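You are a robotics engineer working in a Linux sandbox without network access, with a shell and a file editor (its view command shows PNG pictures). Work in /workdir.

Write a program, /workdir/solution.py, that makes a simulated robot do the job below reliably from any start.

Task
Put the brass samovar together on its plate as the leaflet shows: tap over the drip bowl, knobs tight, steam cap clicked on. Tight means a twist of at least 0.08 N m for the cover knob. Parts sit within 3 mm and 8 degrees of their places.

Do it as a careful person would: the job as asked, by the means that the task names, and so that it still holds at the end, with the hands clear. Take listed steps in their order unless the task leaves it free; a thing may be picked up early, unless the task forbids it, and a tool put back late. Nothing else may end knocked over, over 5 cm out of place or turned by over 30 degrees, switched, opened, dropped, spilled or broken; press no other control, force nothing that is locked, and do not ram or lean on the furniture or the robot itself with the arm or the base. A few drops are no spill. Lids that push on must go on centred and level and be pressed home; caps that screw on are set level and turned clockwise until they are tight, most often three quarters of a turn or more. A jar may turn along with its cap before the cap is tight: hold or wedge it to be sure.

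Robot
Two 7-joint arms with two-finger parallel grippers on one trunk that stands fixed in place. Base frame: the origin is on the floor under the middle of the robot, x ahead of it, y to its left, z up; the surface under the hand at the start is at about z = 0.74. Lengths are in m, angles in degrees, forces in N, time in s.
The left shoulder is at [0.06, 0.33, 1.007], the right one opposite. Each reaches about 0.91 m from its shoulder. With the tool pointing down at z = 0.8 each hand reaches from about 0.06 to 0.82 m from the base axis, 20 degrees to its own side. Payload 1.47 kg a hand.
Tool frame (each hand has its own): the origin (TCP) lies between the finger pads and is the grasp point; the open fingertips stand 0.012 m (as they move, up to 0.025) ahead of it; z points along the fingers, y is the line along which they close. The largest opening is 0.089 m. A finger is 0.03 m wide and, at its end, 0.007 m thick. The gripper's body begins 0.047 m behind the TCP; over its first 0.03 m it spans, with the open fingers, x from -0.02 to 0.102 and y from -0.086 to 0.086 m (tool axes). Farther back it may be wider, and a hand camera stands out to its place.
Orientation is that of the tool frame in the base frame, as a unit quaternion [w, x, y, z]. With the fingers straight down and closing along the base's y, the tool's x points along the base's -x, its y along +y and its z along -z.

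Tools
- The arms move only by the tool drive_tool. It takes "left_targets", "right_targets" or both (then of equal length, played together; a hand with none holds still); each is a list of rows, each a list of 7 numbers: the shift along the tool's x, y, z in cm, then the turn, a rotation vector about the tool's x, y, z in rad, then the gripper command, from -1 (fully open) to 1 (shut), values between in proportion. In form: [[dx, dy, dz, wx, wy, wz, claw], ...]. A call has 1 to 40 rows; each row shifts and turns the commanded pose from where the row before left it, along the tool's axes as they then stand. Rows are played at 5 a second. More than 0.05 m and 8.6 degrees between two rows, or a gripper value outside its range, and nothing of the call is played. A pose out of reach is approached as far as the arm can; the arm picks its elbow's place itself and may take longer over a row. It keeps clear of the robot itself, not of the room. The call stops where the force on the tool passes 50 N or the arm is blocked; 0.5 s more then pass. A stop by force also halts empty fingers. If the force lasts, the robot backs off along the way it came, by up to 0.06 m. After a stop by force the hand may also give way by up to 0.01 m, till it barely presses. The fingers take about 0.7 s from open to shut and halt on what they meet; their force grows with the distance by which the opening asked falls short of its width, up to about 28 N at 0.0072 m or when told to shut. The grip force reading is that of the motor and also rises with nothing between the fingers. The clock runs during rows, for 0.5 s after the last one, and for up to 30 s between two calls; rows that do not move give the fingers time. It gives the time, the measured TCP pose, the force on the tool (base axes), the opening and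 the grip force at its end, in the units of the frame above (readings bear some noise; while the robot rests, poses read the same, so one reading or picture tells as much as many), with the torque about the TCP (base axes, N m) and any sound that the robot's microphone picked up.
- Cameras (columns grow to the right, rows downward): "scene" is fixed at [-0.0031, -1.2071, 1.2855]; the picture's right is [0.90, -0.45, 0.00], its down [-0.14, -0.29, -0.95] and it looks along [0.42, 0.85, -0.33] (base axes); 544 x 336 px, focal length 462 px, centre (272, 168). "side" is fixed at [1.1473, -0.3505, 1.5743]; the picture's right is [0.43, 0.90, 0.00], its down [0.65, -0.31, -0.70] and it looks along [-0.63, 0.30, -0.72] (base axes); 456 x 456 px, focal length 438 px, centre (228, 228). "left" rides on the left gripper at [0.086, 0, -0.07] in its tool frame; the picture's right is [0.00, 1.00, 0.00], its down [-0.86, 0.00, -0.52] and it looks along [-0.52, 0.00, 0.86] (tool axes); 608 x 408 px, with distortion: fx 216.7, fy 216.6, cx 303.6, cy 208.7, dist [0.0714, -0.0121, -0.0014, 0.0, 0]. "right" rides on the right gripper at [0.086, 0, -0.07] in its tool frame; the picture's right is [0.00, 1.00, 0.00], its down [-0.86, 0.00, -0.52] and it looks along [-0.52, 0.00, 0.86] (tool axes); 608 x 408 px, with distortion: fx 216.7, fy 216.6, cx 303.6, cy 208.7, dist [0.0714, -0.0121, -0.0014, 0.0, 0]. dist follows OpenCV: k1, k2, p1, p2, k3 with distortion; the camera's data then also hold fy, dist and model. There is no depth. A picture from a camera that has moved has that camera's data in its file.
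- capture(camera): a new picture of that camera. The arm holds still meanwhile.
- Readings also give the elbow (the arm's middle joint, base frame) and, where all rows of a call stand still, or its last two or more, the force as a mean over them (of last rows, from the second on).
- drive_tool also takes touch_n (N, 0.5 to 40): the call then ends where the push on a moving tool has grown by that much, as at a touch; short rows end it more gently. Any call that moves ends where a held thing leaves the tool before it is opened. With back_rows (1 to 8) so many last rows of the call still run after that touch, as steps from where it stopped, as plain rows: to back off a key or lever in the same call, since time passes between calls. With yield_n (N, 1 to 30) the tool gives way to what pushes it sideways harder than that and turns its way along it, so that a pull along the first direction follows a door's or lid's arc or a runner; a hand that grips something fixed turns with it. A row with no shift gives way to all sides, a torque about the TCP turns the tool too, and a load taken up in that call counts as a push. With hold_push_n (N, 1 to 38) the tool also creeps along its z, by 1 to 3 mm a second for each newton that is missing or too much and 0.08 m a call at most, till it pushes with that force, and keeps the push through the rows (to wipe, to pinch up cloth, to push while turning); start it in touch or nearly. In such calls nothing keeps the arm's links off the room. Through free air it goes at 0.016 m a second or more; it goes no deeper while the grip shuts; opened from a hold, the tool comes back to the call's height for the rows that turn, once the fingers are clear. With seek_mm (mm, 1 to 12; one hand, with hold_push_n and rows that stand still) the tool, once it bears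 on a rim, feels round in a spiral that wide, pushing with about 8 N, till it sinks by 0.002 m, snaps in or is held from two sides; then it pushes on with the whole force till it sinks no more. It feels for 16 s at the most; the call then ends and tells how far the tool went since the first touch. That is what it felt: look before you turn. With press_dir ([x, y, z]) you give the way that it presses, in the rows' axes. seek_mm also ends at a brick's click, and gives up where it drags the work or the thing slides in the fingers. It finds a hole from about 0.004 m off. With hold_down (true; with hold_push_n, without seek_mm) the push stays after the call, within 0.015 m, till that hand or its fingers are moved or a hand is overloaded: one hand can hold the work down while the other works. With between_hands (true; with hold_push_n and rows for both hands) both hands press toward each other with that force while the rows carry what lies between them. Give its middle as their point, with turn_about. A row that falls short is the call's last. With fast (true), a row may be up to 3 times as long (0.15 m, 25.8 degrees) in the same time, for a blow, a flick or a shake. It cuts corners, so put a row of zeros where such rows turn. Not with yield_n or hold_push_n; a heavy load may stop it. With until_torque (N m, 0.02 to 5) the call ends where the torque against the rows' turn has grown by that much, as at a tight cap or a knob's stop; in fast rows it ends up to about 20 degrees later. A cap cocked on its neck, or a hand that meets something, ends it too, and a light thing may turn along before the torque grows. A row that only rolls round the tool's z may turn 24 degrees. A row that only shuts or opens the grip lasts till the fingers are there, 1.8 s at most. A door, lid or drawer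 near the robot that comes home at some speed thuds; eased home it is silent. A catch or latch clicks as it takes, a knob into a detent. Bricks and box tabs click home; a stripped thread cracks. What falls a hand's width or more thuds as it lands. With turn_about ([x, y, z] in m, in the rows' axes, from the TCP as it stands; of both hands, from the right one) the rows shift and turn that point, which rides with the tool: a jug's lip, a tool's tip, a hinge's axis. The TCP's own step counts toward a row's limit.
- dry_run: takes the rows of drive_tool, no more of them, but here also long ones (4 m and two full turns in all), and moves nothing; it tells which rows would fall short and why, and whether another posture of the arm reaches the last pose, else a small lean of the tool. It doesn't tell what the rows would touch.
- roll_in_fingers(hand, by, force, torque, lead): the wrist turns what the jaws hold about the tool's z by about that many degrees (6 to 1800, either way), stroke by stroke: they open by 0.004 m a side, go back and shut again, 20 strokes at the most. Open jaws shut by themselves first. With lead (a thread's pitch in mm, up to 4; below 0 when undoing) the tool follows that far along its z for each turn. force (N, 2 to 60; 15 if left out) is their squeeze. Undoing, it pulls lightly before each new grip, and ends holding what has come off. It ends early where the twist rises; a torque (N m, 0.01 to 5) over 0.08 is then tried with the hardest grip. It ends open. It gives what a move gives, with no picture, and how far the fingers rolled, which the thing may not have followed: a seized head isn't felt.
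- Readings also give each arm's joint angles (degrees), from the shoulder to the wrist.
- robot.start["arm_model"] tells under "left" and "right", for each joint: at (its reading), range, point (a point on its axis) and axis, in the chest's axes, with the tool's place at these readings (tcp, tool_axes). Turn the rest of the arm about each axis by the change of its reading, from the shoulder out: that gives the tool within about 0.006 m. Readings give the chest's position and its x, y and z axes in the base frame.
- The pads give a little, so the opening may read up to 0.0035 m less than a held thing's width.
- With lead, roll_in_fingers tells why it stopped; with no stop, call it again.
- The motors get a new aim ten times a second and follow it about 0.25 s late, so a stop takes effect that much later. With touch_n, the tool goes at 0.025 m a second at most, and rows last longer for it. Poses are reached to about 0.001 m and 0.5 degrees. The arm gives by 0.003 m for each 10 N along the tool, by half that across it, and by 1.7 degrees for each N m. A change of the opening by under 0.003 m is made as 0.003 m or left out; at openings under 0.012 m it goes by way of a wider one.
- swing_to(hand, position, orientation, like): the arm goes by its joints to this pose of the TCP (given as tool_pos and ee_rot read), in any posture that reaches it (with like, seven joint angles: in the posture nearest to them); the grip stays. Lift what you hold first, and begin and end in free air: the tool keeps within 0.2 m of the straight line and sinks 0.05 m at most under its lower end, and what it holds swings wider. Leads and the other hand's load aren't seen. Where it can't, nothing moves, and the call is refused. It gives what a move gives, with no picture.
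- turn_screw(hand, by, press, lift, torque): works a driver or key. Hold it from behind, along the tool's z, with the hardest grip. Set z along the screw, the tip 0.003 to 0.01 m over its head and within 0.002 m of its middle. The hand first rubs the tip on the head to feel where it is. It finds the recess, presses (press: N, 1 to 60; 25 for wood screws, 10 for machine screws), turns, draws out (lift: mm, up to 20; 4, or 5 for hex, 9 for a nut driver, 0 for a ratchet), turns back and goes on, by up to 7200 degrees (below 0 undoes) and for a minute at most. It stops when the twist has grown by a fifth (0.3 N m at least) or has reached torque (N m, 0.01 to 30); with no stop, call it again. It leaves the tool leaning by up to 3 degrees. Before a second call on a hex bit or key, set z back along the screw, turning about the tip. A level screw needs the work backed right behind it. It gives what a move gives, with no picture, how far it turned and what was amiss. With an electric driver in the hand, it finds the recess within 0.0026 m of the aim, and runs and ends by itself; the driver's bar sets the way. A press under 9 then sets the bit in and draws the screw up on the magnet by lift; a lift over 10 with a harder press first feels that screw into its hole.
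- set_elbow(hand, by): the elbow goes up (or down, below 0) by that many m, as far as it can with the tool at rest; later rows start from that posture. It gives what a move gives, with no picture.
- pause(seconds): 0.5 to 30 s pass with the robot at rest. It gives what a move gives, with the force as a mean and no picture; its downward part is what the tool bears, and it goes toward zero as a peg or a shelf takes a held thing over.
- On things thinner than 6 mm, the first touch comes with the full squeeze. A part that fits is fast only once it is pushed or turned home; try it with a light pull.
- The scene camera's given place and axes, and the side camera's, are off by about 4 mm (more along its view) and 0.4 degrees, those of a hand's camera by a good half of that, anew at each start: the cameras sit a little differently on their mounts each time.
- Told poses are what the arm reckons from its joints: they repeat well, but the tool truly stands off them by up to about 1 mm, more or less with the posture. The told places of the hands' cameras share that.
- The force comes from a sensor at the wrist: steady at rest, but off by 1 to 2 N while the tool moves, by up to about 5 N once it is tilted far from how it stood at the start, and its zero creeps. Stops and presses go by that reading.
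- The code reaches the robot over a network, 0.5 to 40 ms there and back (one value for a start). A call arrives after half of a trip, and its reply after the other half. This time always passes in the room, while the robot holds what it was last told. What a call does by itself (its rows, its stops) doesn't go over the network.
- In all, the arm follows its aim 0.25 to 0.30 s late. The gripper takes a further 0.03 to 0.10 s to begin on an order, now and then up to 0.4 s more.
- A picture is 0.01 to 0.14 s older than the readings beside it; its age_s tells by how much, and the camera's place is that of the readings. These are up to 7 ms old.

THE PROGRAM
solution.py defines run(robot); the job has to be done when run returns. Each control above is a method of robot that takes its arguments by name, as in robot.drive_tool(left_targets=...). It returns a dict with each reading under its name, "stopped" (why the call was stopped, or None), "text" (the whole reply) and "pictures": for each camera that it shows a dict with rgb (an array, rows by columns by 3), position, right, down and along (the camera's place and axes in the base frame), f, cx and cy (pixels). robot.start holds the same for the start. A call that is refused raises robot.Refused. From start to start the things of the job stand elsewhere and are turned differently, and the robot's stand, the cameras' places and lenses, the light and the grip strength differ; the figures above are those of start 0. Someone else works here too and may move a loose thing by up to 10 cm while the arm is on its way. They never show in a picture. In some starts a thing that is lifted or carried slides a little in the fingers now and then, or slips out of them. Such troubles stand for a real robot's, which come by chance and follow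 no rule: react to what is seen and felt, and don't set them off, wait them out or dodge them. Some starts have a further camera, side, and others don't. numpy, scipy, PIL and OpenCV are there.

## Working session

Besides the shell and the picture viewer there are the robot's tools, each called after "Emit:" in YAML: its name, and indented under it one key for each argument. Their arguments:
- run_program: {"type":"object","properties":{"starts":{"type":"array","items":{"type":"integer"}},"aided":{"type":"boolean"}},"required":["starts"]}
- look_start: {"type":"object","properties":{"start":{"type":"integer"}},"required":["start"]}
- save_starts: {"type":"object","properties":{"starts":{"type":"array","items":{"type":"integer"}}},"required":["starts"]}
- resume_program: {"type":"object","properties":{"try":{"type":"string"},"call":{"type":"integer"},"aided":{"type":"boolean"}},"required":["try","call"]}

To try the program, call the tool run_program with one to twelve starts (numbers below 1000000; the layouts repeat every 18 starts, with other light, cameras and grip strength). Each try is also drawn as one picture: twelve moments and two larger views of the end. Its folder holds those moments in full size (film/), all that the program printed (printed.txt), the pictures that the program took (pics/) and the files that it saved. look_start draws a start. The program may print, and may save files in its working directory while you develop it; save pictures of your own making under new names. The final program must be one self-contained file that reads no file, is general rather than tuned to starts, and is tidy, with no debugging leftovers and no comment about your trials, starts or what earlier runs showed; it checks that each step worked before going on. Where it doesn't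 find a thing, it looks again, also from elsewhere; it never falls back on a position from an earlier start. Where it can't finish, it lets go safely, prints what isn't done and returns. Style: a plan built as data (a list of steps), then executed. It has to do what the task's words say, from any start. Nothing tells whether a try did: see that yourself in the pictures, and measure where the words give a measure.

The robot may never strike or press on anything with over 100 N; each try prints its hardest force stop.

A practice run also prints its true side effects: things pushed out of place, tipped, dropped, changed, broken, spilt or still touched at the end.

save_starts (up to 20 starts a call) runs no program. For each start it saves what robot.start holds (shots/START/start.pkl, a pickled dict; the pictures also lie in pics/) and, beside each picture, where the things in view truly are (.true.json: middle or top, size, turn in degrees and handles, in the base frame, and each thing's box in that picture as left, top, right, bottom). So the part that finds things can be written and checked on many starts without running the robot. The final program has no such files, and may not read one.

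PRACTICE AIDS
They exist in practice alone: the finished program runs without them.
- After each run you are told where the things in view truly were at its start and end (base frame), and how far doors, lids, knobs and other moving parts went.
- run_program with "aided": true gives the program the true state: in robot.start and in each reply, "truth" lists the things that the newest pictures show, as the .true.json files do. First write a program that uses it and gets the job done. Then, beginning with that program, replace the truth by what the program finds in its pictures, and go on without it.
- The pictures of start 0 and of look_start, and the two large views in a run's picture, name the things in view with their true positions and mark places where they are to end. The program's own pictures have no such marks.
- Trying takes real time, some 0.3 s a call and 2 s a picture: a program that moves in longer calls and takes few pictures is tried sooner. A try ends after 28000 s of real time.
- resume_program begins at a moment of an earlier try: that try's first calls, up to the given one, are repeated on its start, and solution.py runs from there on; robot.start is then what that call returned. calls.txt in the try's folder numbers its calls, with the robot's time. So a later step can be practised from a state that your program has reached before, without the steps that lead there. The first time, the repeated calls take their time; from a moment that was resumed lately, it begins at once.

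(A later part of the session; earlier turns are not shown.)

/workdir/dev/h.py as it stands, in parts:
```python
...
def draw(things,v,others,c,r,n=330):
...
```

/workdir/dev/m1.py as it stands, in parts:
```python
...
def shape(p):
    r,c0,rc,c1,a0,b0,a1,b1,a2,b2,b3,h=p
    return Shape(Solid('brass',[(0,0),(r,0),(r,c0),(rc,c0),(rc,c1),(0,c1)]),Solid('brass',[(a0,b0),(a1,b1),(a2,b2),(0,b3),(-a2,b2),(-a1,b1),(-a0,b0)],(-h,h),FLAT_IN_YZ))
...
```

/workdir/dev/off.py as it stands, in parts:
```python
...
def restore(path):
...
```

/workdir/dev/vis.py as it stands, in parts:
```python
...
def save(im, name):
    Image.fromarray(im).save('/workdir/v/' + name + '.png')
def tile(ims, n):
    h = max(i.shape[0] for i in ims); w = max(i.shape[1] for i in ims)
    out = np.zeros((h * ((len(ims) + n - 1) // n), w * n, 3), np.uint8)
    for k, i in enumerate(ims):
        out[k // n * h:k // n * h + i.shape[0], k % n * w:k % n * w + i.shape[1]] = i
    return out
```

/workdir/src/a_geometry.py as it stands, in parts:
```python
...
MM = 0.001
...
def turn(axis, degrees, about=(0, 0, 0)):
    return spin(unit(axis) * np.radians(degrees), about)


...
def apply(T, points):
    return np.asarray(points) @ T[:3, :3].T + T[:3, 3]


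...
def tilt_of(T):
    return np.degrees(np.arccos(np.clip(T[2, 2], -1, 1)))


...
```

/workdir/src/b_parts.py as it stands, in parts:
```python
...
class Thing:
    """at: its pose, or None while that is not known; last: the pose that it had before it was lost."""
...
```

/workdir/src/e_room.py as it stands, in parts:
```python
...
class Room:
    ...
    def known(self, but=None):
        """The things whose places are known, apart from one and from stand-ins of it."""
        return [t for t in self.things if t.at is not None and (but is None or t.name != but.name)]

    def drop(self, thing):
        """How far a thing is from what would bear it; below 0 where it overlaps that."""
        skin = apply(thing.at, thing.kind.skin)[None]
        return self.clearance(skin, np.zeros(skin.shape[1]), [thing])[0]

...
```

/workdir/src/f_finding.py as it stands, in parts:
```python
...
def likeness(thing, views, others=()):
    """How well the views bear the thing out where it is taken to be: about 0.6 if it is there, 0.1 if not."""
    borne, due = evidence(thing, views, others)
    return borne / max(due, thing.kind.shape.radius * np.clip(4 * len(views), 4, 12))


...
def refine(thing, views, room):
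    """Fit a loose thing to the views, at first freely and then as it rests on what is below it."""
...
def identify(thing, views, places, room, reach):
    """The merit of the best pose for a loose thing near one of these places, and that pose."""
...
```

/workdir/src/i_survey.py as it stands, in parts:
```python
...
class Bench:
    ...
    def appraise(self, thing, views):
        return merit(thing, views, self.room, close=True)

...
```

```bash
cd /workdir; cat dev/h.py dev/x1.py dev/k1.py dev/ed.py dev/lg.sh dev/why.py dev/off.py
```

```text
# ---- practice harness
import pickle, time, os, sys, json, traceback
from PIL import Image
TRUE_NAMES={'keyhole plate':'plate','samovar foot':'foot','drip bowl':'bowl','samovar tank':'tank','tap lever':'lever','fire tube':'tube','tank cover':'cover','side handle':'handle','chimney crown':'crown','little teapot':'pot','little teapot top':'lid','cover knob':'knob','steam cap':'cap'}
LIMIT=6000
class Enough(BaseException): pass
class Spy:
    def __init__(s, robot, n=0):
        s.r=robot; s.n=n; s.start=robot.start; s.Refused=robot.Refused; s.log=open('log.txt','a'); s.truth=None; s.t0=time.time()
    def __getattr__(s, name):
        def call(**k):
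            try: r=getattr(s.r,name)(**k)
            except s.Refused as e:
                print('REFUSED',name,np.round(k.get('like',0)),e,file=s.log,flush=True); raise
            s.n+=1
            if time.time()-s.t0>LIMIT: raise Enough
            if r.get('truth'): s.truth=r['truth']
            side=k.get('hand') or k.get('camera') or ('left' if 'left_targets' in k else 'right')
            o={a:b for a,b in k.items() if not a.endswith('targets') and a not in('position','orientation','like','hand','camera')}
            rows=k.get(side+'_targets'); d=f"{len(rows)}x{np.round(np.sum(rows,0)[:6],2).tolist()} c{rows[-1][6]:.2f}" if rows else ''
            g=lambda n:r.get(side+'_'+n)
            print(s.n,f"t{r.get('clock')} r{time.time()-s.t0:.0f}",name,side,d,o or '',*([] if name=='capture' else [g('tool_pos'),*([np.round(g('joint angles')).astype(int).tolist()] if name=='swing_to' else []),'F',g('wrist_force'),'M',g('moment'),'gap',g('finger_gap'),g('grasp_force'),(r.get('stopped') or '').split(';')[0],{a:b for a,b in r.items() if 'sound' in a or 'heard' in a} or '']),file=s.log,flush=True)
            if name in('roll_in_fingers',) or 'seek_mm' in k or r.get('stopped') or 'click' in r.get('text','') or 'thud' in r.get('text',''): print('   TEXT',[l for l in r['text'].split('\n') if not l.startswith(('left_','right_','chest','clock','left joints','right joints','stopped in row'))],file=s.log,flush=True)
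            return r
        return call
OLD=['foot','drip bowl','tank','tap lever','left handle','right handle','fire tube','cover','steam cap','left knob','right knob','crown','teapot','teapot top']
def dump_state(B):
    return dict(things={t.name:t.at for t in B.room.things},last={t.name:t.last for t in B.room.things},counter=B.room.counter,seated={n:t.name for n,t in B.seated.items()},steps=set(B.done),
        arms=[dict(rest=a.rest,claw=a.claw,cam=a.camera.__dict__,load=a.load and a.load.name,in_hand=a.in_hand,held_at=a.held_at,aim=a.aim) for a in B.arms],n=B.link.robot.n,
        readings={k:v for k,v in B.link.readings.items() if k!='pictures'},model=B.link.robot.model)
def load_state(B,S):
    N={t.name:t for t in B.room.things}
    for n,a in S['things'].items(): N[n].at=a; N[n].last=S.get('last',{}).get(n)
    B.room.counter=B.board.at[1,3]+.61
    if 'done' in S:
        B.seated.update({OLD[k]:N[n] for k,n in sorted(S['done'].items())}); B.done={('survey',),('clear',)}|{('put',OLD[k]) for k in S['done']}
    else:
        B.seated={k:N[n] for k,n in S['seated'].items()}; B.done=set(S['steps'])
    for a,d in zip(B.arms,S['arms']):
        a.claw=d['claw']; a.camera.__dict__.update(d['cam']); a.load=N.get(d['load']); a.in_hand=d['in_hand']; a.held_at=d.get('held_at',a.gap); a.aim=d.get('aim',a.aim)
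def checkpoint(B,tag):
    pickle.dump(dump_state(B),open(f'state_{B.link.robot.n}.pkl','wb')); print(f'== {tag} at call {B.link.robot.n} clock {B.link.readings["clock"]} real {time.time()-B.link.robot.t0:.0f}',flush=True)
    print('==',tag,file=B.link.robot.log,flush=True)
def draw(things,v,others,c,r,n=330):
    d=unit(c-v.eye[:3,3]); u=unit(np.cross(d,Z if abs(d[2])<.95 else -v.eye[:3,1])); w=np.cross(u,d); F=pose(np.array([u,w,-d]).T,c); res=2*r/n
    j,i=np.meshgrid(np.arange(n)-n/2+.5,np.arange(n)-n/2+.5); uv=v.project(apply(F,np.stack([j*res,-i*res,0*j],-1))).astype(np.float32)-.5
    im=cv2.remap((255*(v.rgb/255.)**.7).astype(np.uint8),uv[...,0],uv[...,1],cv2.INTER_CUBIC); D=np.linalg.norm(c-v.eye[:3,3])
    for t,col in zip(things,[(255,0,0),(0,60,255),(0,200,0),(255,0,255)]*5):
        pts,_=t.kind.shape.edges(apply(inverse(t.at),v.eye[:3,3]),res*5); pts=apply(t.at,pts); pts=pts[v.sees(pts,[o for o in others if o.name!=t.name])]
        q=apply(inverse(F),pts); q=q[:,:2]*(D/(D-q[:,2]))[:,None]/res*[1,-1]+n/2
        for a,b in q.astype(int):
            if 0<=a<n-1 and 0<=b<n-1: im[b:b+2,a:a+2]=col
    return im
def pack(v): return dict(v.__dict__,camera=v.camera.__dict__,fingers=[f.at for f in v.fingers],grains={},tints={},bustle=None)
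def snap(B,tag,things,views,c=None,r=None):
    t=things[0]; c=t.middle if c is None else c; r=r or t.kind.shape.radius*1.25+.008; os.makedirs('dbg',exist_ok=True); name=f'dbg/{B.link.robot.n:03d}_{tag}'
    Image.fromarray(np.concatenate([draw(things,v,B.room.known(),c,r) for v in views],1)).save(name+'.png')
    pickle.dump((dump_state(B),[t.name for t in things],[pack(v) for v in views]),open(name+'.pkl','wb'))
def against_truth(B,thing):
    T=[t for t in B.link.robot.truth or [] if TRUE_NAMES.get(t['name'])==thing.kind.name]
    if not T: return ''
    t=min(T,key=lambda t:np.linalg.norm(thing.middle-t['centre']))
    return f"true-mine {((t['centre']-thing.middle)*1000).round(1)} tilt {t['tilt']}/{tilt_of(thing.at):.1f} yaw {t['yaw']+90}/{heading(thing.at[:3,0]):.1f}"
def hook(cls,name,after):
    f=getattr(cls,name)
    def g(self,*a,**k):
        r=f(self,*a,**k); after(self,r,*a,**k); return r
    setattr(cls,name,g)
def note(B,*a): print('   #',*a,file=B.link.robot.log,flush=True)
def trace(B,tag,things,views,value):
    if not views: return
    snap(B,tag+'_'+things[0].kind.name,things,views)
    note(B,tag,things[0].name,np.round(value,2),*[against_truth(B,t) for t in things])
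def stepper(name):
    f=getattr(Fitter,name)
    def g(self,*a):
        B=self; print('==',name,*a,file=B.link.robot.log,flush=True); c=time.process_time()
        if B.link.robot.n and not B.inner:
            pickle.dump(dump_state(B),open(f'state_{B.link.robot.n}.pkl','wb'))
        n=B.link.robot.n; B.inner+=1
        try: return f(self,*a)
        except Setback as e:
            note(B,'SETBACK',e); raise
        except Exception as e:
            note(B,'BUG',e); traceback.print_exc(file=sys.stdout); raise
        finally:
            B.inner-=1; print(f'[{name} {" ".join(a)} {n}-{B.link.robot.n} t{B.link.readings["clock"]:.0f} r{time.time()-B.link.robot.t0:.0f} c{time.process_time()-c:.0f}]',end=' ',flush=True)
    setattr(Fitter,name,g)
def hooks():
    Fitter.inner=0
    hook(Bench,'examine',lambda B,r,t,*a:trace(B,'examine',[t],r[1],[r[0],B.appraise(t,r[1]) if r[1] else 0]))
    hook(Mover,'sight',lambda B,r,arm,seat,views:trace(B,'sight',[arm.load]+[B.seated[seat.guide or seat.base]]*(seat.base!='board'),views,r))
    hook(Fitter,'sits',lambda B,r,t,goal,views:(trace(B,'sits',[t],views,[r,borne_out(t,views,B.room.known())]),note(B,'off',((inverse(goal)@t.at)[:3,3]*1000).round(1),round(tilt_of(inverse(goal)@t.at),1),round(heading((inverse(goal)@t.at)[:3,0]),1))))
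    hook(Mover,'lower',lambda B,r,arm,seat,nudge:note(B,'lower',r,((arm.load.at-B.goal(seat))[:3,3]*1000).round(1)))
    hook(Mover,'plan',lambda B,r,t,seat:note(B,'plan',t.name,'seat' if r[0] is seat else f'LAY-BY {r[0].at[:3,3].round(2)} tilt {tilt_of(r[0].at):.0f}',len(r[1]),r[1][0].arm.side,round(r[1][0].cost,1)))
    hook(Mover,'come_near',lambda B,r,t,ways:note(B,'near',t.name,r.arm.side,r.hold.centre,'lean',round(180-tilt_of(r.at@r.grip)),'in part',round(180-tilt_of(r.grip))))
    hook(Fitter,'stroke',lambda B,r,*a:note(B,'stroke',round(r,3),a[2]))
    for n in('survey','clear','put','click','tighten','inspect'): stepper(n)
def begin(robot,resume=None):
    S=resume and pickle.load(open(f'/workdir/runs/{resume}','rb'))
    spy=Spy(robot,S['n'] if S else 0)
    spy.model=S['model'] if S else robot.start['arm_model']
    spy.start=dict(S['readings'] if S else {},**{**robot.start,'arm_model':spy.model})
    B=Fitter(spy); hooks()
    if S: load_state(B,S)
    return B
def run(robot):
    B=begin(robot,RESUME); count=[0]; w=Mover.withdraw
    def withdraw(s):
        count[0]+=1
        if count[0]>SETBACKS: raise Enough
        w(s)
    Mover.withdraw=withdraw
    if RESUME and 'prepare' in globals(): prepare(B)
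    try: print('LEFT',B.work(PLAN))
    except Enough: print('ENOUGH',[s for s in PLAN if s not in B.done][:1])
    except Exception: traceback.print_exc(file=sys.stdout)
    checkpoint(B,'end')
# kinematic rehearsal of the whole plan with vision stubbed
from off import *
import cProfile,pstats
G=refine.__globals__
class V:
    def __init__(s,a): s.eye=a.tool@MOUNT
Arm.view=lambda s,picture=None:(setattr(s.link.robot,'pics',getattr(s.link.robot,'pics',0)+1),V(s))[1]
for n in('refine','fit','spin_about_axis'): G[n]=lambda *a,**k:None
for n in('likeness','merit','track','borne_out'): G[n]=lambda *a,**k:.7
def grip(s,w): s.link.robot.width=w; s.set_gap(0)
Arm.grip=grip
_lower=Mover.lower
def lower(s,arm,seat,nudge):
    arm.move(s.target(arm,seat,seat.short+seat.proud),.003); return True
Mover.lower=lower
Fitter.clicked=lambda s:True
def wind(s,arm,axis,angle):
    s.notes.append(f'{arm.side[0]}{angle}/{180-tilt_of(arm.aim):.0f}'); start=arm.aim
    arm.drive(np.array([turn(Z,-a,axis)@start for a in [*range(5,angle+1,5),*range(angle-5,-1,-5)]])); return .15
Fitter.wind=wind
def sits(s,t,goal,views): t.at=nearest_alike(t.kind,goal,t.at); return True
Fitter.sits=sits
hook(Mover,'plan',lambda B,r,t,seat:r[0] is not seat and B.notes.append(f'LAY:{t.name}({tilt_of(t.at):.0f}->{tilt_of(r[0].at):.0f})'))
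def timed(name):
    f=getattr(Fitter,name)
    def g(s,*a):
        c=time.process_time()
        try: return f(s,*a)
        finally:
            c=time.process_time()-c
            if c>12: s.notes.append(f'{name} {" ".join(a)} c{c:.0f}')
    setattr(Fitter,name,g)
for n in('put','click','tighten','inspect'): timed(n)
_plan=Mover.plan
class Stop(Exception): pass
def plan(s,thing,seat):
    try: return _plan(s,thing,seat)
    except Setback as e:
        os.makedirs('../runs/kin',exist_ok=True); pickle.dump(dump_state(s),open(f'../runs/kin/{s.number}.pkl','wb')); raise Stop(f'{e} tilt {tilt_of(thing.at):.0f} at {thing.middle.round(3)}')
Mover.plan=plan
def go(n):
    def make(f):
        k=Kin({},f.start['arm_model']); k.start=dict(f.start); k.r=dict(f.start,stopped=None); k.B=Fitter(k); return k.B
    B=layout(n,make); B.notes=[]; B.done={('survey',)}; t0=time.process_time()
    for t in B.loose: t.at=B.way_round(t,None)
    for a in B.arms[::-1]: B.link.readings=B.link.robot.put(a.side,a.rest); a.aim=a.tool
    B.number=n; k=B.link.robot
    try: left=B.work(PLAN)
    except Stop as e: left=[str(e)]
    print(n,'LEFT' if left else 'ok',left[:1],B.notes,f'cpu{time.process_time()-t0:.0f} t{k.t:.0f} calls{k.calls} pics{k.pics} bad{getattr(k,"bad",0)}',flush=True)
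    return B
if __name__=='__main__':
    if len(sys.argv)>2:
        p=cProfile.Profile(); p.runcall(go,int(sys.argv[1])); pstats.Stats(p).sort_stats('cumtime').print_stats(28)
    else:
        for n in map(int,sys.argv[1].split(',')): go(n)
def sub(p,a,b,n=1):
    p='/workdir/'+p; s=open(p).read(); assert a in s,(p,a); assert n==0 or s.count(a)==n,(p,a,s.count(a)); open(p,'w').write(s.replace(a,b))
def between_marks(p,a,b,new):
    p='/workdir/'+p; s=open(p).read(); i=s.index(a); j=s.index(b,i) if b else len(s); open(p,'w').write(s[:i]+new+s[j:])
#!/bin/bash
# usage: lg.sh run [from] [to] : compact log
f=$(ls -d /workdir/runs/$1/log.txt /workdir/runs/$1_*/log.txt 2>/dev/null | head -1)
awk -v a=${2:-0} -v b=${3:-99999} '$1+0>0{n=$1+0} n>=a&&n<=b' $f | grep -v -e ' capture ' -e 'TEXT' | sed -e 's/ r[0-9]* / /; s/swing_to/sw/; s/drive_tool/dr/; s/, /,/g; s/  */ /g; s/-0\.0,/0,/g; s/0\.0,/0,/g; s/stopped in row \([0-9]*\).*: the force.*asked/STOP\1/; s/{.fast.: True} //' | cut -c1-${W:-170}
from off import *
def why(B,t,st):
    goal=shift(0,0,st.short*MM)@B.goal(st); lift=(st.lift-st.short)*MM
    print(t.name,'tilt',round(tilt_of(t.at)),t.middle.round(3),'axis',t.at[:3,2].round(2),'goal',goal[:3,3].round(3))
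    for h in HOLDS[t.kind.name]:
        g,_,c=h.grips(t.kind); lean=lambda n:sorted({round(heading((-g[k][2,2],-g[k][0,2]))) for k in n})
        lv=roomy_grips(B.room,t,goal,g,h,lift); tk=roomy_grips(B.room,t,t.at,g,h,.04)
        print(' hold',h.centre,len(g),'leave',lean(lv[0]),'take',lean(tk[0]),'both',len(set(lv[0])&set(tk[0])))
        for a in B.arms:
            s1=stations(a,t,g,tk,.04); s2=stations(a,t,g,lv,lift); print('   ',a.side,'take',lean(s1.grip),'leave',lean(s2.grip),'both',len(set(s1.grip)&set(s2.grip)))
if __name__=='__main__':
    B=restore(sys.argv[1]); st=SEATS[sys.argv[2]]
    for t in B.loose:
        if t.kind.name==st.part and t not in B.seated.values(): why(B,t,st)
from ov import *
exec(compile(open('/workdir/dev/h.py').read(),'/workdir/dev/h.py','exec'))
class Kin:
    """kinematic stand-in for the robot"""
    Refused=KeyError
    def __init__(s,readings,model,n=0):
        s.base=pickle.load(open('../shots/0/start.pkl','rb')); s.start=dict(s.base,**readings); s.start['arm_model']=model; s.model=model; s.r=dict(s.start,stopped=None); s.n=n; s.t=0; s.calls=0; s.B=None
    def arm(s,h): return s.B.arms[h=='right']
    def put(s,h,q):
        T=s.arm(h).chain.forward(q[None])[0][0]; s.r=dict(s.r); s.r[h+'_joint angles']=q; s.r[h+'_tool_pos']=T[:3,3]; s.r[h+'_ee_rot']=Rotation.from_matrix(T[:3,:3]).as_quat(scalar_first=True); s.calls+=1; return s.r
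    def swing_to(s,hand,position,orientation,like):
        s.t+=.6+abs(np.array(like)-s.r[hand+'_joint angles']).max()/50; return s.put(hand,np.array(like))
    def drive_tool(s,**k):
        h='left' if 'left_targets' in k else 'right'; a=s.arm(h); q=np.array(s.r[h+'_joint angles']); T=a.chain.forward(q[None])[0][0]
        for r in k[h+'_targets']:
            T=T@pose(spin(r[3:6])[:3,:3],np.array(r[:3])/100); q,g=a.chain.follow(q[None],T[None]); q=q[0]; s.t+=.2
            if not g[0]: s.bad=getattr(s,'bad',0)+1
        s.t+=.5; s.r=dict(s.r); s.r[h+'_finger_gap']=max(OPEN*(1-r[6])/2,getattr(s,'width',0) if r[6]>.99 else 0); return s.put(h,q)
    def capture(s,camera): s.pics=getattr(s,'pics',0)+1; return s.base
def restore(path):
    S=pickle.load(open('../runs/'+path,'rb')); V=None
    if isinstance(S,tuple): S,names,V=S
    k=Kin(S['readings'],S['model'],S['n']); B=k.B=Fitter(k); load_state(B,S)
    if V is None: return B
    out=[]
    for d in V:
        v=View.__new__(View); v.__dict__.update(d); del v.__dict__['bustle']; v.camera=Camera(**d['camera']); v.fingers=[Thing('finger',KINDS['pad'],f) for f in d['fingers']]; out.append(v)
    N={t.name:t for t in B.room.things}
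    return B,[N[n] for n in names],out
```

```bash
cd /workdir/dev; ls ../runs | tail -12; ls ../runs/031_start28/dbg/*examine_handle*.pkl; grep -h '# stroke' ../runs/031_start{19,20,29,18,32}/log.txt | awk '{printf "%s/%s ",$3,$4} END{print ""}' | fold -w 200
```

```text
028_start4
029_start0
030_start4
031_start18
031_start19
031_start20
031_start28
031_start29
031_start31
031_start32
031_start35
kin
../runs/031_start28/dbg/146_examine_handle.pkl
../runs/031_start28/dbg/172_examine_handle.pkl
../runs/031_start28/dbg/190_examine_handle.pkl
../runs/031_start28/dbg/208_examine_handle.pkl
../runs/031_start28/dbg/231_examine_handle.pkl
../runs/031_start28/dbg/251_examine_handle.pkl
../runs/031_start28/dbg/344_examine_handle.pkl
../runs/031_start28/dbg/363_examine_handle.pkl
../runs/031_start28/dbg/385_examine_handle.pkl
../runs/031_start28/dbg/397_examine_handle.pkl
../runs/031_start28/dbg/414_examine_handle.pkl
../runs/031_start28/dbg/432_examine_handle.pkl
../runs/031_start28/dbg/464_examine_handle.pkl
../runs/031_start28/dbg/485_examine_handle.pkl
../runs/031_start28/dbg/506_examine_handle.pkl
../runs/031_start28/dbg/527_examine_handle.pkl
../runs/031_start28/dbg/548_examine_handle.pkl
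../runs/031_start28/dbg/575_examine_handle.pkl
../runs/031_start28/dbg/597_examine_handle.pkl
../runs/031_start28/dbg/619_examine_handle.pkl
../runs/031_start28/dbg/641_examine_handle.pkl
../runs/031_start28/dbg/663_examine_handle.pkl
../runs/031_start28/dbg/691_examine_handle.pkl
../runs/031_start28/dbg/712_examine_handle.pkl
../runs/031_start28/dbg/734_examine_handle.pkl
../runs/031_start28/dbg/756_examine_handle.pkl
../runs/031_start28/dbg/778_examine_handle.pkl
../runs/031_start28/dbg/806_examine_handle.pkl
../runs/031_start28/dbg/828_examine_handle.pkl
../runs/031_start28/dbg/850_examine_handle.pkl
../runs/031_start28/dbg/871_examine_handle.pkl
../runs/031_start28/dbg/893_examine_handle.pkl
0.001/180 -0.012/180 -0.004/180 0.019/180 -0.023/180 -0.036/180 -0.015/180 0.021/180 0.012/180 0.019/180 -0.012/180 0.15/180 0.236/12 0.01/90 -0.008/90 0.008/90 0.009/90 -0.001/90 0.009/90 -0.0/90 -0.
001/90 0.02/90 -0.002/90 0.03/90 0.0/90 0.01/90 0.007/90 0.03/90 -0.006/90 0.009/90 0.01/90 0.018/90 0.01/90 0.008/90 0.009/90 -0.033/90 0.107/90 0.295/12 0.011/90 0.008/90 -0.003/90 0.011/90 0.019/90
 -0.036/90 -0.01/90 -0.051/90 -0.052/90 0.01/90 0.008/90 -0.018/90 -0.009/90 0.027/90 0.032/90 -0.061/90 -0.016/90 0.02/90 0.042/90 -0.03/90 -0.025/90 0.007/90 -0.057/90 0.149/90 0.122/12 0.016/120 0.
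018/120 -0.001/120 0.005/120 -0.015/120 -0.017/120 -0.004/120 -0.004/120 0.025/120 -0.007/120 0.004/120 -0.03/120 -0.007/120 0.005/120 0.014/120 -0.006/120 -0.008/120 0.156/120 0.169/12 0.004/120 -0.0
08/120 -0.004/120 -0.019/120 -0.009/120 -0.007/120 -0.014/120 -0.036/120 0.005/120 0.004/120 -0.025/120 -0.019/120 -0.005/120 0.016/120 0.001/120 -0.009/120 -0.049/120 0.181/120 0.248/12 -0.017/105 0.
007/105 0.048/105 -0.022/105 -0.017/105 0.005/105 -0.032/105 0.013/105 0.027/105 0.004/105 0.01/105 0.025/105 -0.014/105 -0.003/105 -0.016/105 0.006/105 -0.011/105 -0.01/105 0.014/105 -0.004/105 0.176
/105 0.124/12 0.019/135 0.027/135 0.006/135 0.03/135 0.015/135 -0.012/135 -0.009/135 0.047/135 0.029/135 -0.031/135 0.007/135 -0.002/135 0.003/135 0.02/135 0.025/135 0.228/135 0.101/12 0.03/120 -0.011
/120 -0.042/120 -0.008/120 0.005/120 -0.011/120 0.031/120 0.0/120 0.02/120 -0.011/120 0.032/120 -0.041/120 0.021/120 -0.028/120 0.033/120 -0.039/120 -0.005/120 0.101/120 0.282/12 0.032/135 0.016/135 -
0.019/135 -0.012/135 0.009/135 0.043/135 0.011/135 0.026/135 0.015/135 0.037/135 -0.012/135 -0.002/135 0.037/135 0.013/135 0.024/135 0.112/135 0.227/12 0.004/180 0.013/180 0.013/180 0.004/180 0.016/18
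0 0.025/180 -0.024/180 0.037/180 -0.015/180 0.015/180 0.008/180 0.075/180 0.205/12 0.256/12 
```

```bash
cd /workdir/dev; cat d2.py; grep -n -e '^==' -e '#' ../runs/031_start28/log.txt | sed -n '/right handle/,$p' | cut -c1-190 | head -50
```

```text
from off import *
from vis import *
import sys
ims=[]
for f in sys.argv[1:]:
    B,T,V=restore(f)
    c=apply(T[0].at,Z*-.002)
    for v in V: ims+=[draw(T,v,B.room.known(),c,.025,330)]
save(tile(ims[:12],4),'a')
216:== put right handle
223:   # examine handle 1 [1.   0.59] true-mine [-0.4  0.8  0.8] tilt 160/159.9 yaw 198.0/108.0
224:   # plan handle 1 LAY-BY [-0.08  0.2   0.01] tilt 105 33 left 17.6
228:   # near handle 1 left (20.7, 0, 26.6) lean 0 in part 160
237:   # sight handle 1 [0.81 1.  ] true-mine [-0.4 -0.4  0.4] tilt 105/104.2 yaw 170.0/82.5
241:   # lower True [0.3 0.4 2.3]
246:   # examine handle 1 [1.   0.68] true-mine [-0.1  0.6  0.2] tilt 160/159.1 yaw 168.0/77.1
247:   # plan handle 1 LAY-BY [-0.08  0.23  0.  ] tilt 75 18 left 15.3
250:   # near handle 1 left (20.7, 0, 26.6) lean 29 in part 130
261:   # sight handle 1 [0.87 1.  ] true-mine [ 0.7  0.9 -0.4] tilt 78/76.1 yaw 181.0/91.6
265:   # lower True [-0.  -0.1  2.4]
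270:   # examine handle 1 [1.   0.76] true-mine [-0.4  0.6  0.5] tilt 160/158.8 yaw 13.0/-76.6
271:   # plan handle 1 LAY-BY [-0.09  0.22  0.  ] tilt 60 9 right 16.0
276:   # near handle 1 right (20.7, 0, 26.6) lean 29 in part 130
285:   # sight handle 1 [0.9 1. ] true-mine [-0.1 -0.1  0. ] tilt 61/60.4 yaw 259.0/168.4
289:   # lower True [-0.3 -0.5  1.9]
298:   # examine handle 1 [1.   0.64] true-mine [ 0.9 -0.   0.6] tilt 160/158.6 yaw 76.0/-13.3
299:   # plan handle 1 LAY-BY [-0.08  0.21  0.  ] tilt 60 3 left 15.9
302:   # near handle 1 left (20.7, 0, 26.6) lean 34 in part 125
313:   # sight handle 1 [0.8 1. ] true-mine [-0.7 -0.4  0.2] tilt 62/62.9 yaw -13.0/-103.5
316:   # sight handle 1 [0.85 1.  ] true-mine [-0.3  0.2  0.4] tilt 59/59.5 yaw -13.0/-102.7
320:   # lower True [ 0.4 -0.2  2.4]
325:   # examine handle 1 [1.   0.75] true-mine [-0.5  2.6  4.4] tilt 160/58.8 yaw 166.0/89.6
326:   # plan handle 1 seat 9 left 8.2
330:   # near handle 1 left (20.7, 0, 26.6) lean 6 in part 55
343:   # sight handle 1 [0.45 0.49] true-mine [-0.1  3.3  3.2] tilt 94/1.0 yaw -3.0/-89.4 true-mine [0.2 0.5 0.1] tilt 0/0.4 yaw 0.0/-1.7
350:   # lower False [-0.9 -0.3 32.5]
356:   # sight handle 1 [0.44 0.48] true-mine [0.7 3.  4.2] tilt 96/1.4 yaw 6.0/-91.9 true-mine [ 1.   1.  -0.1] tilt 0/0.5 yaw 0.0/-0.3
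363:   # lower False [ 0.  -0.  32.6]
367:   # sight handle 1 [0.45 0.49] true-mine [0. 3. 3.] tilt 97/0.7 yaw 0.0/-90.2 true-mine [ 0.9  0.9 -0.2] tilt 0/0.5 yaw 0.0/-0.2
375:   # lower False [ 0.6  0.2 31.8]
379:   # sight handle 1 [0.53 0.51] true-mine [0.1 4.1 4.7] tilt 97/7.0 yaw -6.0/-90.4 true-mine [ 0.9  0.9 -0.3] tilt 0/0.4 yaw 0.0/-0.4
383:   # sight handle 1 [0.47 0.51] true-mine [0.4 4.2 4.8] tilt 104/1.2 yaw -3.0/-90.2 true-mine [ 0.6  0.9 -0.7] tilt 0/0.3 yaw 0.0/-0.5
391:   # lower False [-1.3 -0.3 32.1]
395:   # sight handle 1 [0.51 0.5 ] true-mine [0.6 4.  4.5] tilt 106/2.4 yaw -3.0/-90.6 true-mine [ 0.6  0.7 -0.5] tilt 0/0.4 yaw 0.0/-0.3
399:   # sight handle 1 [0.53 0.5 ] true-mine [0.6 3.5 3.8] tilt 103/3.6 yaw -3.0/-90.7 true-mine [ 0.9  0.9 -0.5] tilt 0/0.5 yaw 0.0/-0.1
403:   # sight handle 1 [0.44 0.48] true-mine [-0.   3.   4.3] tilt 99/1.2 yaw -4.0/-90.3 true-mine [ 0.8  1.  -0.3] tilt 0/0.5 yaw 0.0/-0.2
411:   # lower False [-0.7  2.3 32.1]
414:   # sight handle 1 [0.53 0.5 ] true-mine [0.3 1.2 1.2] tilt 100/16.5 yaw -3.0/-90.4 true-mine [ 1.1  0.9 -0.3] tilt 0/0.5 yaw 0.0/-0.0
416:   # SETBACK no free way to bring the handle 1
422:   # sight handle 1 [0.64 1.  ] true-mine [-0.1  0.6  2.1] tilt 126/45.4 yaw 119.0/29.7
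425:   # sight handle 1 [0.63 1.  ] true-mine [0.1 0.5 1.9] tilt 124/43.3 yaw 115.0/30.0
430:   # lower True [-0.2 -0.9 10.3]
435:== inspect
441:== put right handle
447:   # examine handle 1 [1.   0.61] true-mine [0.5 0.2 0.6] tilt 160/158.9 yaw 119.0/28.5
448:   # plan handle 1 LAY-BY [-0.07  0.22  0.  ] tilt 60 9 left 12.2
451:   # near handle 1 left (20.7, 0, 26.6) lean 59 in part 100
459:   # sight handle 1 [0.7 1. ] true-mine [ 0.2 -0.2  0.9] tilt 61/60.5 yaw 122.0/30.9
463:   # lower True [-0.2  0.5  2.2]
```

```bash
cd /workdir/dev; cp -r ../src ../src_bak3; cat > tmp.py <<'E'
from off import *
import glob,time
for f in ['031_start28/dbg/251_examine_handle.pkl','031_start28/dbg/231_examine_handle.pkl','031_start28/dbg/208_examine_handle.pkl','031_start28/dbg/172_examine_handle.pkl']:
    B,T,V=restore(f); t=T[0]; c=time.process_time()
    m,at=identify(t,V,[t.middle],B.room,0.012+t.kind.shape.radius/2)
    r=Thing(t.name,t.kind,at)
    print(f,len(V),'own',round(B.appraise(t,V),2),round(tilt_of(t.at)),'lik',round(likeness(t,V),2),'rival',round(B.appraise(r,V),2),round(tilt_of(at)),'lik',round(likeness(r,V),2),round(time.process_time()-c,1))
E
python3 tmp.py
```

```text
031_start28/dbg/251_examine_handle.pkl 1 own 0.75 59 lik 0.66 rival 0.75 59 lik 0.66 1.6
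031_start28/dbg/231_examine_handle.pkl 2 own 0.64 159 lik 0.69 rival 0.64 159 lik 0.69 1.1
031_start28/dbg/208_examine_handle.pkl 1 own 0.76 159 lik 0.7 rival 0.76 159 lik 0.7 0.5
031_start28/dbg/172_examine_handle.pkl 2 own 0.59 160 lik 0.64 rival 0.59 160 lik 0.64 1.4
```

```bash
cd /workdir/dev; for r in 32 29 20; do echo "--- $r"; grep -n -B6 'SETBACK' ../runs/031_start$r/log.txt | grep -e '#' -e '==' | cut -c1-200; done; cat ../runs/031_start20/printed.txt | head -c 1500
```

```text
--- 32
130:   # SETBACK the bowl 1 slipped out of the fingers
285:   # SETBACK the handle 2 slipped out of the fingers
316:   # SETBACK the handle 2 slipped out of the fingers
408-   # near handle 1 right (0, 0, 15) lean 27 in part 40
414:   # SETBACK the right fingers did not meet what they were to hold
572-   # lower True [0.2 0.6 1.6]
575:   # SETBACK the handle 1 could not be brought into a useful position
693:   # SETBACK the handle 1 slipped out of the fingers
--- 29
441-   # near cap 1 right (0, 0, 10) lean 44 in part 90
443:   # SETBACK the cap 1 is not where it was
475-   # near cap 1 right (0, 0, 10) lean 47 in part 90
477:   # SETBACK the cap 1 is not where it was
--- 20
[survey  0-39 t81 r434 c96] [clear  39-39 t81 r434 c0] [put foot 39-151 t233 r747 c20] [put drip bowl 151-177 t275 r818 c9] [put tank 177-226 t345 r947 c13] [put tap lever 226-263 t397 r1039 c9] [put left handle 263-287 t431 r1098 c5] [put right handle 287-324 t485 r1218 c11] [put fire tube 324-348 t525 r1301 c6] [put cover 348-371 t562 r1386 c8] [put steam cap 371-403 t610 r1478 c6] [click steam cap 403-426 t637 r1522 c2] [put left knob 426-452 t677 r1585 c5] [put right knob 452-477 t714 r1645 c5] [tighten left knob 477-575 t934 r2321 c4] [tighten right knob 575-656 t1082 r2743 c3] [put crown 656-681 t1116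 r2797 c4] [put teapot 681-707 t1155 r2866 c10] [put teapot top 707-734 t1192 r2927 c5] [inspect  734-749 t1220 r2968 c8] LEFT []
== end at call 751 clock 1227.0 real 2975
```

```bash
cd /workdir/dev; python3 - <<'E'
from off import *
from vis import *
B,T,V=restore('031_start28/dbg/251_examine_handle.pkl'); t=T[0]; v=V[0]
bar=apply(t.at,np.array([20.7,0,26.6])*MM); ax=t.at[:3,1]
ims=[draw([],v,[],t.middle,.04,400)] if 0 else []
ims.append(draw([t],v,B.room.known(),t.middle,.04,400))
for a in range(0,360,15):
    r=Thing(t.name,t.kind,turn(ax,a,bar)@t.at); 
    print(a,round(tilt_of(r.at)),round(B.room.drop(r)*1000,1),round(likeness(r,V),2),end=' | ')
for flip in (0,180):
  for a in range(0,360,15):
    r=Thing(t.name,t.kind,turn(ax,a,bar)@t.at)
    if abs(tilt_of(r.at)-160)<8 and flip==0:
        refine(r,V,B.room); print('\n',a,round(tilt_of(r.at)),round(B.appraise(r,V),2),round(likeness(r,V),2)); ims.append(draw([r],v,B.room.known(),t.middle,.04,400))
save(tile(ims,3),'a')
print(v.eye[:3,3]-t.middle)
E
W=200 ./lg.sh 031_start20 39 151 | grep -e '#' | head -40;  W=200 ./lg.sh 031_start29 315 375 | cut -c1-200
```

```text
0 59 -0.4 0.66 | 15 74 -0.6 0.34 | 30 89 -0.3 0.24 | 45 104 -0.6 0.3 | 60 119 -0.5 0.39 | 75 133 -0.5 0.38 | 90 148 -0.6 0.32 | 105 163 -0.3 0.29 | 120 175 -0.6 0.32 | 135 165 -0.4 0.31 | 150 151 -2.3 0.32 | 165 136 -5.8 0.37 | 180 121 -5.9 0.42 | 195 106 -5.9 0.41 | 210 91 -5.0 0.54 | 225 76 -8.6 0.42 | 240 61 -13.0 0.36 | 255 47 -15.1 0.53 | 270 32 -14.9 0.57 | 285 17 -12.4 0.42 | 300 5 -7.7 0.43 | 315 15 -5.9 0.49 | 330 29 -5.8 0.52 | 345 44 -0.5 0.58 | 
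 105 164 0.44 0.32

 135 168 0.45 0.33
[ 0.0114106  -0.1255117   0.14510233]
 # examine handle 2 [1. 0.53] true-mine [0.1 0.5 0.5] tilt 64/63.1 yaw 162.0/71.5
 # examine foot 1 [1. 0.73] true-mine [-0.7 -1.2 0.3] tilt 0/0.3 yaw -11.0/-0.3
 # plan foot 1 seat 48 left 2.6
 # near foot 1 left (0,0,49) lean 15 in part 15
 # sight foot 1 [0.66 0.44] true-mine [-0.3 0.2 0.3] tilt 0/0.1 yaw -55.0/-0.3 true-mine [4.3 2. 1.2] tilt 0/0.0 yaw 0.0/-0.2
 # lower False [ 0.1 0.3 20.5]
 # sight foot 1 [0.73 0.45] true-mine [-0.4 -0.1 1. ] tilt 4/4.2 yaw -56.0/-0.3 true-mine [4.3 2. 1.2] tilt 0/0.0 yaw 0.0/-0.2
 # sight foot 1 [0.74 0.46] true-mine [-0.5 -0.4 1.2] tilt 0/0.2 yaw -56.0/-0.2 true-mine [4.3 2. 1.2] tilt 0/0.0 yaw 0.0/-0.2
 # lower False [-0.4 -0.8 19.7]
 # sight foot 1 [0.84 0.48] true-mine [-0.7 0.4 1.9] tilt 4/4.2 yaw -56.0/-0.2 true-mine [4.3 1. 1.2] tilt 0/0.0 yaw 0.0/-0.2
 # sight foot 1 [0.83 0.4 ] true-mine [-1. -0.5 0.9] tilt 0/0.2 yaw -56.0/-0.4 true-mine [4.3 1. 1.2] tilt 0/0.0 yaw 0.0/-0.2
 # lower False [ 1.3 -1. 20.3]
 # sight foot 1 [0.82 0.49] true-mine [-1.3 0.5 0.9] tilt 5/4.8 yaw -56.0/-0.5 true-mine [4.3 1. 1.2] tilt 0/0.0 yaw 0.0/-0.2
 # sight foot 1 [0.82 0.49] true-mine [-1.8 0.1 0.8] tilt 0/0.2 yaw -57.0/-0.7 true-mine [4.3 1. 1.2] tilt 0/0.0 yaw 0.0/-0.2
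 # lower False [-0.7 -0. 20.3]
 # sight foot 1 [0.8 0.45] true-mine [-1.3 -0. 0.6] tilt 6/5.3 yaw -57.0/-0.5 true-mine [4.3 1. 1.2] tilt 0/0.0 yaw 0.0/-0.2
 # sight foot 1 [0.79 0.33] true-mine [-2.7 -2.4 -0.5] tilt 0/0.3 yaw -57.0/-0.7 true-mine [4.3 1. 1.2] tilt 0/0.0 yaw 0.0/-0.2
 # lower False [-0.4 0.9 20.6]
 # sight foot 1 [0.81 0.54] true-mine [-1.3 0.2 0.6] tilt 5/4.5 yaw -57.0/-1.0 true-mine [1.3 1. 1.2] tilt 0/0.0 yaw 0.0/-0.2
 # sight foot 1 [0.64 0.54] true-mine [-0.9 -0.4 1.1] tilt 0/0.3 yaw -58.0/-1.5 true-mine [1.3 1. 1.2] tilt 0/0.0 yaw 0.0/-0.2
 # lower True [ 0.5 -0.3 -0.5]
 # sits foot 1 [1. 0.73] true-mine [ 0.1 -0.3 0.6] tilt 0/0.1 yaw -58.0/-0.2
 # off [-0.7 -0.5 -0.1] 0.1 -0.0
 # sits cover 1 [1. 0.6] true-mine [-0.4 0.5 -0.8] tilt 0/0.5 yaw 0.0/-0.1
 # off [ 0.3 -0.7 -0.5] 0.2 -0.1
== put steam cap
316 t522.0 sw right [0.3922,-0.02,1.1079] [42,-27,15,136,-51,48,-95] F [0.4,-0.1,-1.0] M [-0.01,-0.08,0.02] gap 0.0581 0.0 
317 t524.4 sw right [0.2798,-0.36,1.14] [-5,-46,-2,126,-1,101,-6] F [0.2,0.5,-0.8] M [-0.08,0.04,0.0] gap 0.0581 0.0 
318 t526.7 sw left [0.5247,0.0498,1.0621] [22,13,10,85,-2,82,-57] F [0.3,0.1,0.0] M [0,0.05,0.0] gap 0.0596 0.0 
319 t527.8 sw left [0.5011,0.1093,1.1052] [18,4,8,90,-1,87,-63] F [0.5,-0.2,-0.2] M [0.01,0.11,0.0] gap 0.0596 0.0 
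320 t529.3 sw left [0.2759,0.0397,0.8098] [30,13,10,130,24,64,-51] F [0.1,0.4,0.4] M [-0.01,0.03,0.02] gap 0.0596 0.2 
322 t533.0 sw left [0.2518,-0.0496,0.848] [64,15,14,121,-34,69,-118] F [0.2,-0.1,0.1] M [0.01,0.01,0.02] gap 0.0596 0.0 
323 t533.8 sw left [0.2531,-0.0517,0.808] [67,20,10,121,-36,65,-115] F [0.1,0.4,-0.3] M [-0.04,0,-0.01] gap 0.0596 0.0 
 # examine cap 1 [0. 0.37] true-mine [ 326.1 -414.9 10.2] tilt 90/132.8 yaw -29.0/14.3
325 t536.1 sw left [0.2239,-0.0839,0.9349] [65,16,13,102,-17,87,-114] F [0.3,0.2,-0.1] M [-0.02,0.05,0.01] gap 0.0596 0.1 
327 t539.0 sw left [0.3733,0.1084,0.8694] [11,18,2,120,38,85,-100] F [0.3,0.3,-0.1] M [0.02,0.09,0.02] gap 0.0596 0.0 
329 t540.7 sw left [0.3278,-0.0014,0.9633] [39,14,8,100,7,93,-70] F [0.1,-0.1,0.1] M [0.03,0.05,-0.01] gap 0.0596 0.0 
330 t542.3 sw left [0.3292,-0.0314,0.935] [41,19,9,97,7,90,-68] F [0.3,0.1,0.0] M [0.02,0.07,0.0] gap 0.0596 0.1 
332 t546.7 sw left [0.2806,0.3601,1.1401] [-5,-46,-1,126,-1,101,-6] F [0.5,0.1,0.1] M [0,0.08,0.01] gap 0.0596 0.0 
333 t549.5 sw right [0.2909,-0.1209,0.8154] [36,13,7,129,-3,73,80] F [0.1,0.5,-0.6] M [-0.1,0.06,0.05] gap 0.0581 0.0 
335 t551.1 sw right [0.2885,-0.1243,0.8555] [36,7,7,128,-2,79,79] F [-0.1,0,-1.0] M [-0.08,0.06,0.04] gap 0.0581 0.0 
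336 t555.2 sw right [0.3044,-0.1352,0.8174] [45,15,15,132,-34,77,-91] F [0.3,0.2,-0.7] M [-0.12,0.02,0.0] gap 0.0581 0.0 
 # examine cap 1 [0. 0.32] true-mine [ 279.5 -231.6 10.3] tilt 90/134.8 yaw -29.0/0.1
338 t560.1 sw right [0.2794,-0.3602,1.14] [-5,-47,-2,126,-1,101,-6] F [-0.1,0.4,-0.8] M [-0.06,-0.01,0.0] gap 0.0581 0.1 
339 t563.4 sw left [0.2572,0.036,0.814] [39,17,9,123,11,72,98] F [0.3,0.1,-0.2] M [0.03,0.07,0.0] gap 0.0596 0.1 
 # examine cap 1 [1. 0.65] true-mine [ 324.6 -506.7 10.2] tilt 90/133.6 yaw -29.0/-180.0
 # plan cap 1 LAY-BY [-0.04 0.23 0.01] tilt 90 18 right 9.1
341 t571.0 sw left [0.2805,0.3598,1.1401] [-5,-46,-1,126,-1,101,-6] F [0.3,0.1,-0.1] M [0,0.05,0.01] gap 0.0596 0.0 
342 t572.1 dr right 1x[0,0,0,0,0,0.0] c0.44 [0.2797,-0.3602,1.1397] F [0.3,0.3,-0.8] M [-0.04,0.05,0.0] gap 0.0248 0.1 
343 t575.6 sw right [0.2873,0.0949,0.8482] [38,34,12,96,25,83,-142] F [-0.2,0.4,-0.4] M [-0.04,0.02,0.08] gap 0.0248 0.0 
344 t576.4 sw right [0.2898,0.0971,0.8082] [39,38,10,96,25,79,-144] F [0.5,0.4,-1.1] M [-0.06,0.16,0.09] gap 0.0248 0.1 
 # near cap 1 right (0,0,10) lean 44 in part 90
 # SETBACK the cap 1 is not where it was
346 t577.5 sw right [0.2874,0.0945,0.8478] [37,34,13,96,24,83,-141] F [-0.5,0.6,-0.8] M [-0.06,0.03,0.1] gap 0.0248 0.1 
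347 t580.8 sw right [0.2793,-0.3602,1.1402] [-5,-47,-1,126,-1,101,-6] F [0.4,0.1,-0.7] M [-0.01,0.07,0.0] gap 0.0248 0.1 
== inspect
348 t583.9 sw left [0.5387,0.1372,0.9692] [0,15,2,109,53,78,-13] F [0.4,0.4,0.0] M [0,0.08,0.0] gap 0.0596 0.0 
350 t586.6 sw left [0.2799,0.3596,1.1403] [-5,-46,-1,126,-1,101,-6] F [0.2,-0.1,-0.1] M [0.02,0.03,0.01] gap 0.0596 0.0 
351 t589.0 sw right [0.541,-0.1771,0.971] [-4,16,0,107,51,82,-15] F [-0.5,-0.2,-0.9] M [0.16,-0.03,-0.04] gap 0.0248 0.1 
== put steam cap
353 t592.9 sw right [0.2799,-0.3606,1.1398] [-5,-47,-1,126,-1,101,-6] F [0.1,0.7,-1.0] M [-0.1,0.03,0.0] gap 0.0248 0.2 
354 t596.0 sw left [0.2543,0.042,0.8135] [38,16,10,125,11,72,97] F [0.2,0.1,0.0] M [0.03,0.06,0.0] gap 0.0596 0.0 
356 t601.6 sw left [0.2681,0.0502,0.8085] [51,12,17,133,-31,65,-106] F [0.1,-0.1,0.0] M [0.02,0.02,0.01] gap 0.0596 0.1 
358 t605.0 sw left [0.2446,0.092,0.8297] [52,11,9,130,-13,77,-11] F [0.4,-0.1,0.0] M [0.03,0.06,0.0] gap 0.0596 0.0 
 # examine cap 1 [0. 0.27] true-mine [ 330. -513. 11.7] tilt 90/90.0 yaw -29.0/9.7
360 t607.6 sw left [0.2656,0.0633,0.9524] [42,-12,11,130,0,77,-8] F [0.8,-0.1,-0.2] M [0.04,0.12,0.02] gap 0.0596 0.1 
362 t611.0 sw left [0.3428,0.1708,0.9153] [14,-4,-4,133,28,80,112] F [0.5,0.1,-0.1] M [0.02,0.1,-0.01] gap 0.0596 0.0 
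364 t613.6 sw left [0.33,0.1039,0.9367] [25,0,6,122,14,84,26] F [0.3,0.1,0.2] M [0.01,0.05,0.0] gap 0.0596 0.1 
366 t617.5 sw left [0.2766,0.117,0.8117] [31,11,8,132,7,71,90] F [0.3,0.1,-0.2] M [0.03,0.07,0.0] gap 0.0596 0.1 
 # examine cap 1 [1. 0.65] true-mine [ 315.4 -564. 10.3] tilt 90/137.1 yaw -29.0/179.7
 # plan cap 1 LAY-BY [-0.04 0.23 0.01] tilt 90 18 right 9.1
368 t625.2 sw left [0.2804,0.3601,1.1401] [-5,-46,-1,126,-1,101,-6] F [0.5,0,-0.1] M [0.01,0.08,0.0] gap 0.0596 0.1 
369 t626.0 dr right 1x[0,0,0,0,0,0.0] c0.44 [0.2802,-0.3604,1.14] F [0.3,0.6,-0.7] M [-0.09,0.06,0.0] gap 0.0248 0.1 
370 t629.3 sw right [0.2997,0.1517,0.8448] [41,46,12,77,26,90,-136] F [-0.1,0.5,-0.5] M [-0.03,0.04,0.1] gap 0.0248 0.0 
371 t630.1 sw right [0.3011,0.1544,0.8055] [41,50,12,77,26,86,-138] F [-0.8,0.5,-0.6] M [-0.04,-0.01,0.09] gap 0.0248 0.1 
 # near cap 1 right (0,0,10) lean 47 in part 90
 # SETBACK the cap 1 is not where it was
373 t631.2 sw right [0.2985,0.1512,0.8448] [40,46,13,78,26,89,-136] F [-0.5,0.8,-0.3] M [-0.08,-0.01,0.13] gap 0.0248 0.1 
374 t634.4 sw right [0.2797,-0.3601,1.1401] [-5,-47,-1,126,-1,101,-6] F [-0.1,0.3,-0.7] M [-0.04,-0.01,0.0] gap 0.0248 0.0 
== inspect
375 t636.7 sw left [0.5393,0.1362,0.9692] [0,15,2,108,53,78,-13] F [0.3,0.5,0.2] M [0.03,0.05,0.02] gap 0.0596 0.1 
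```

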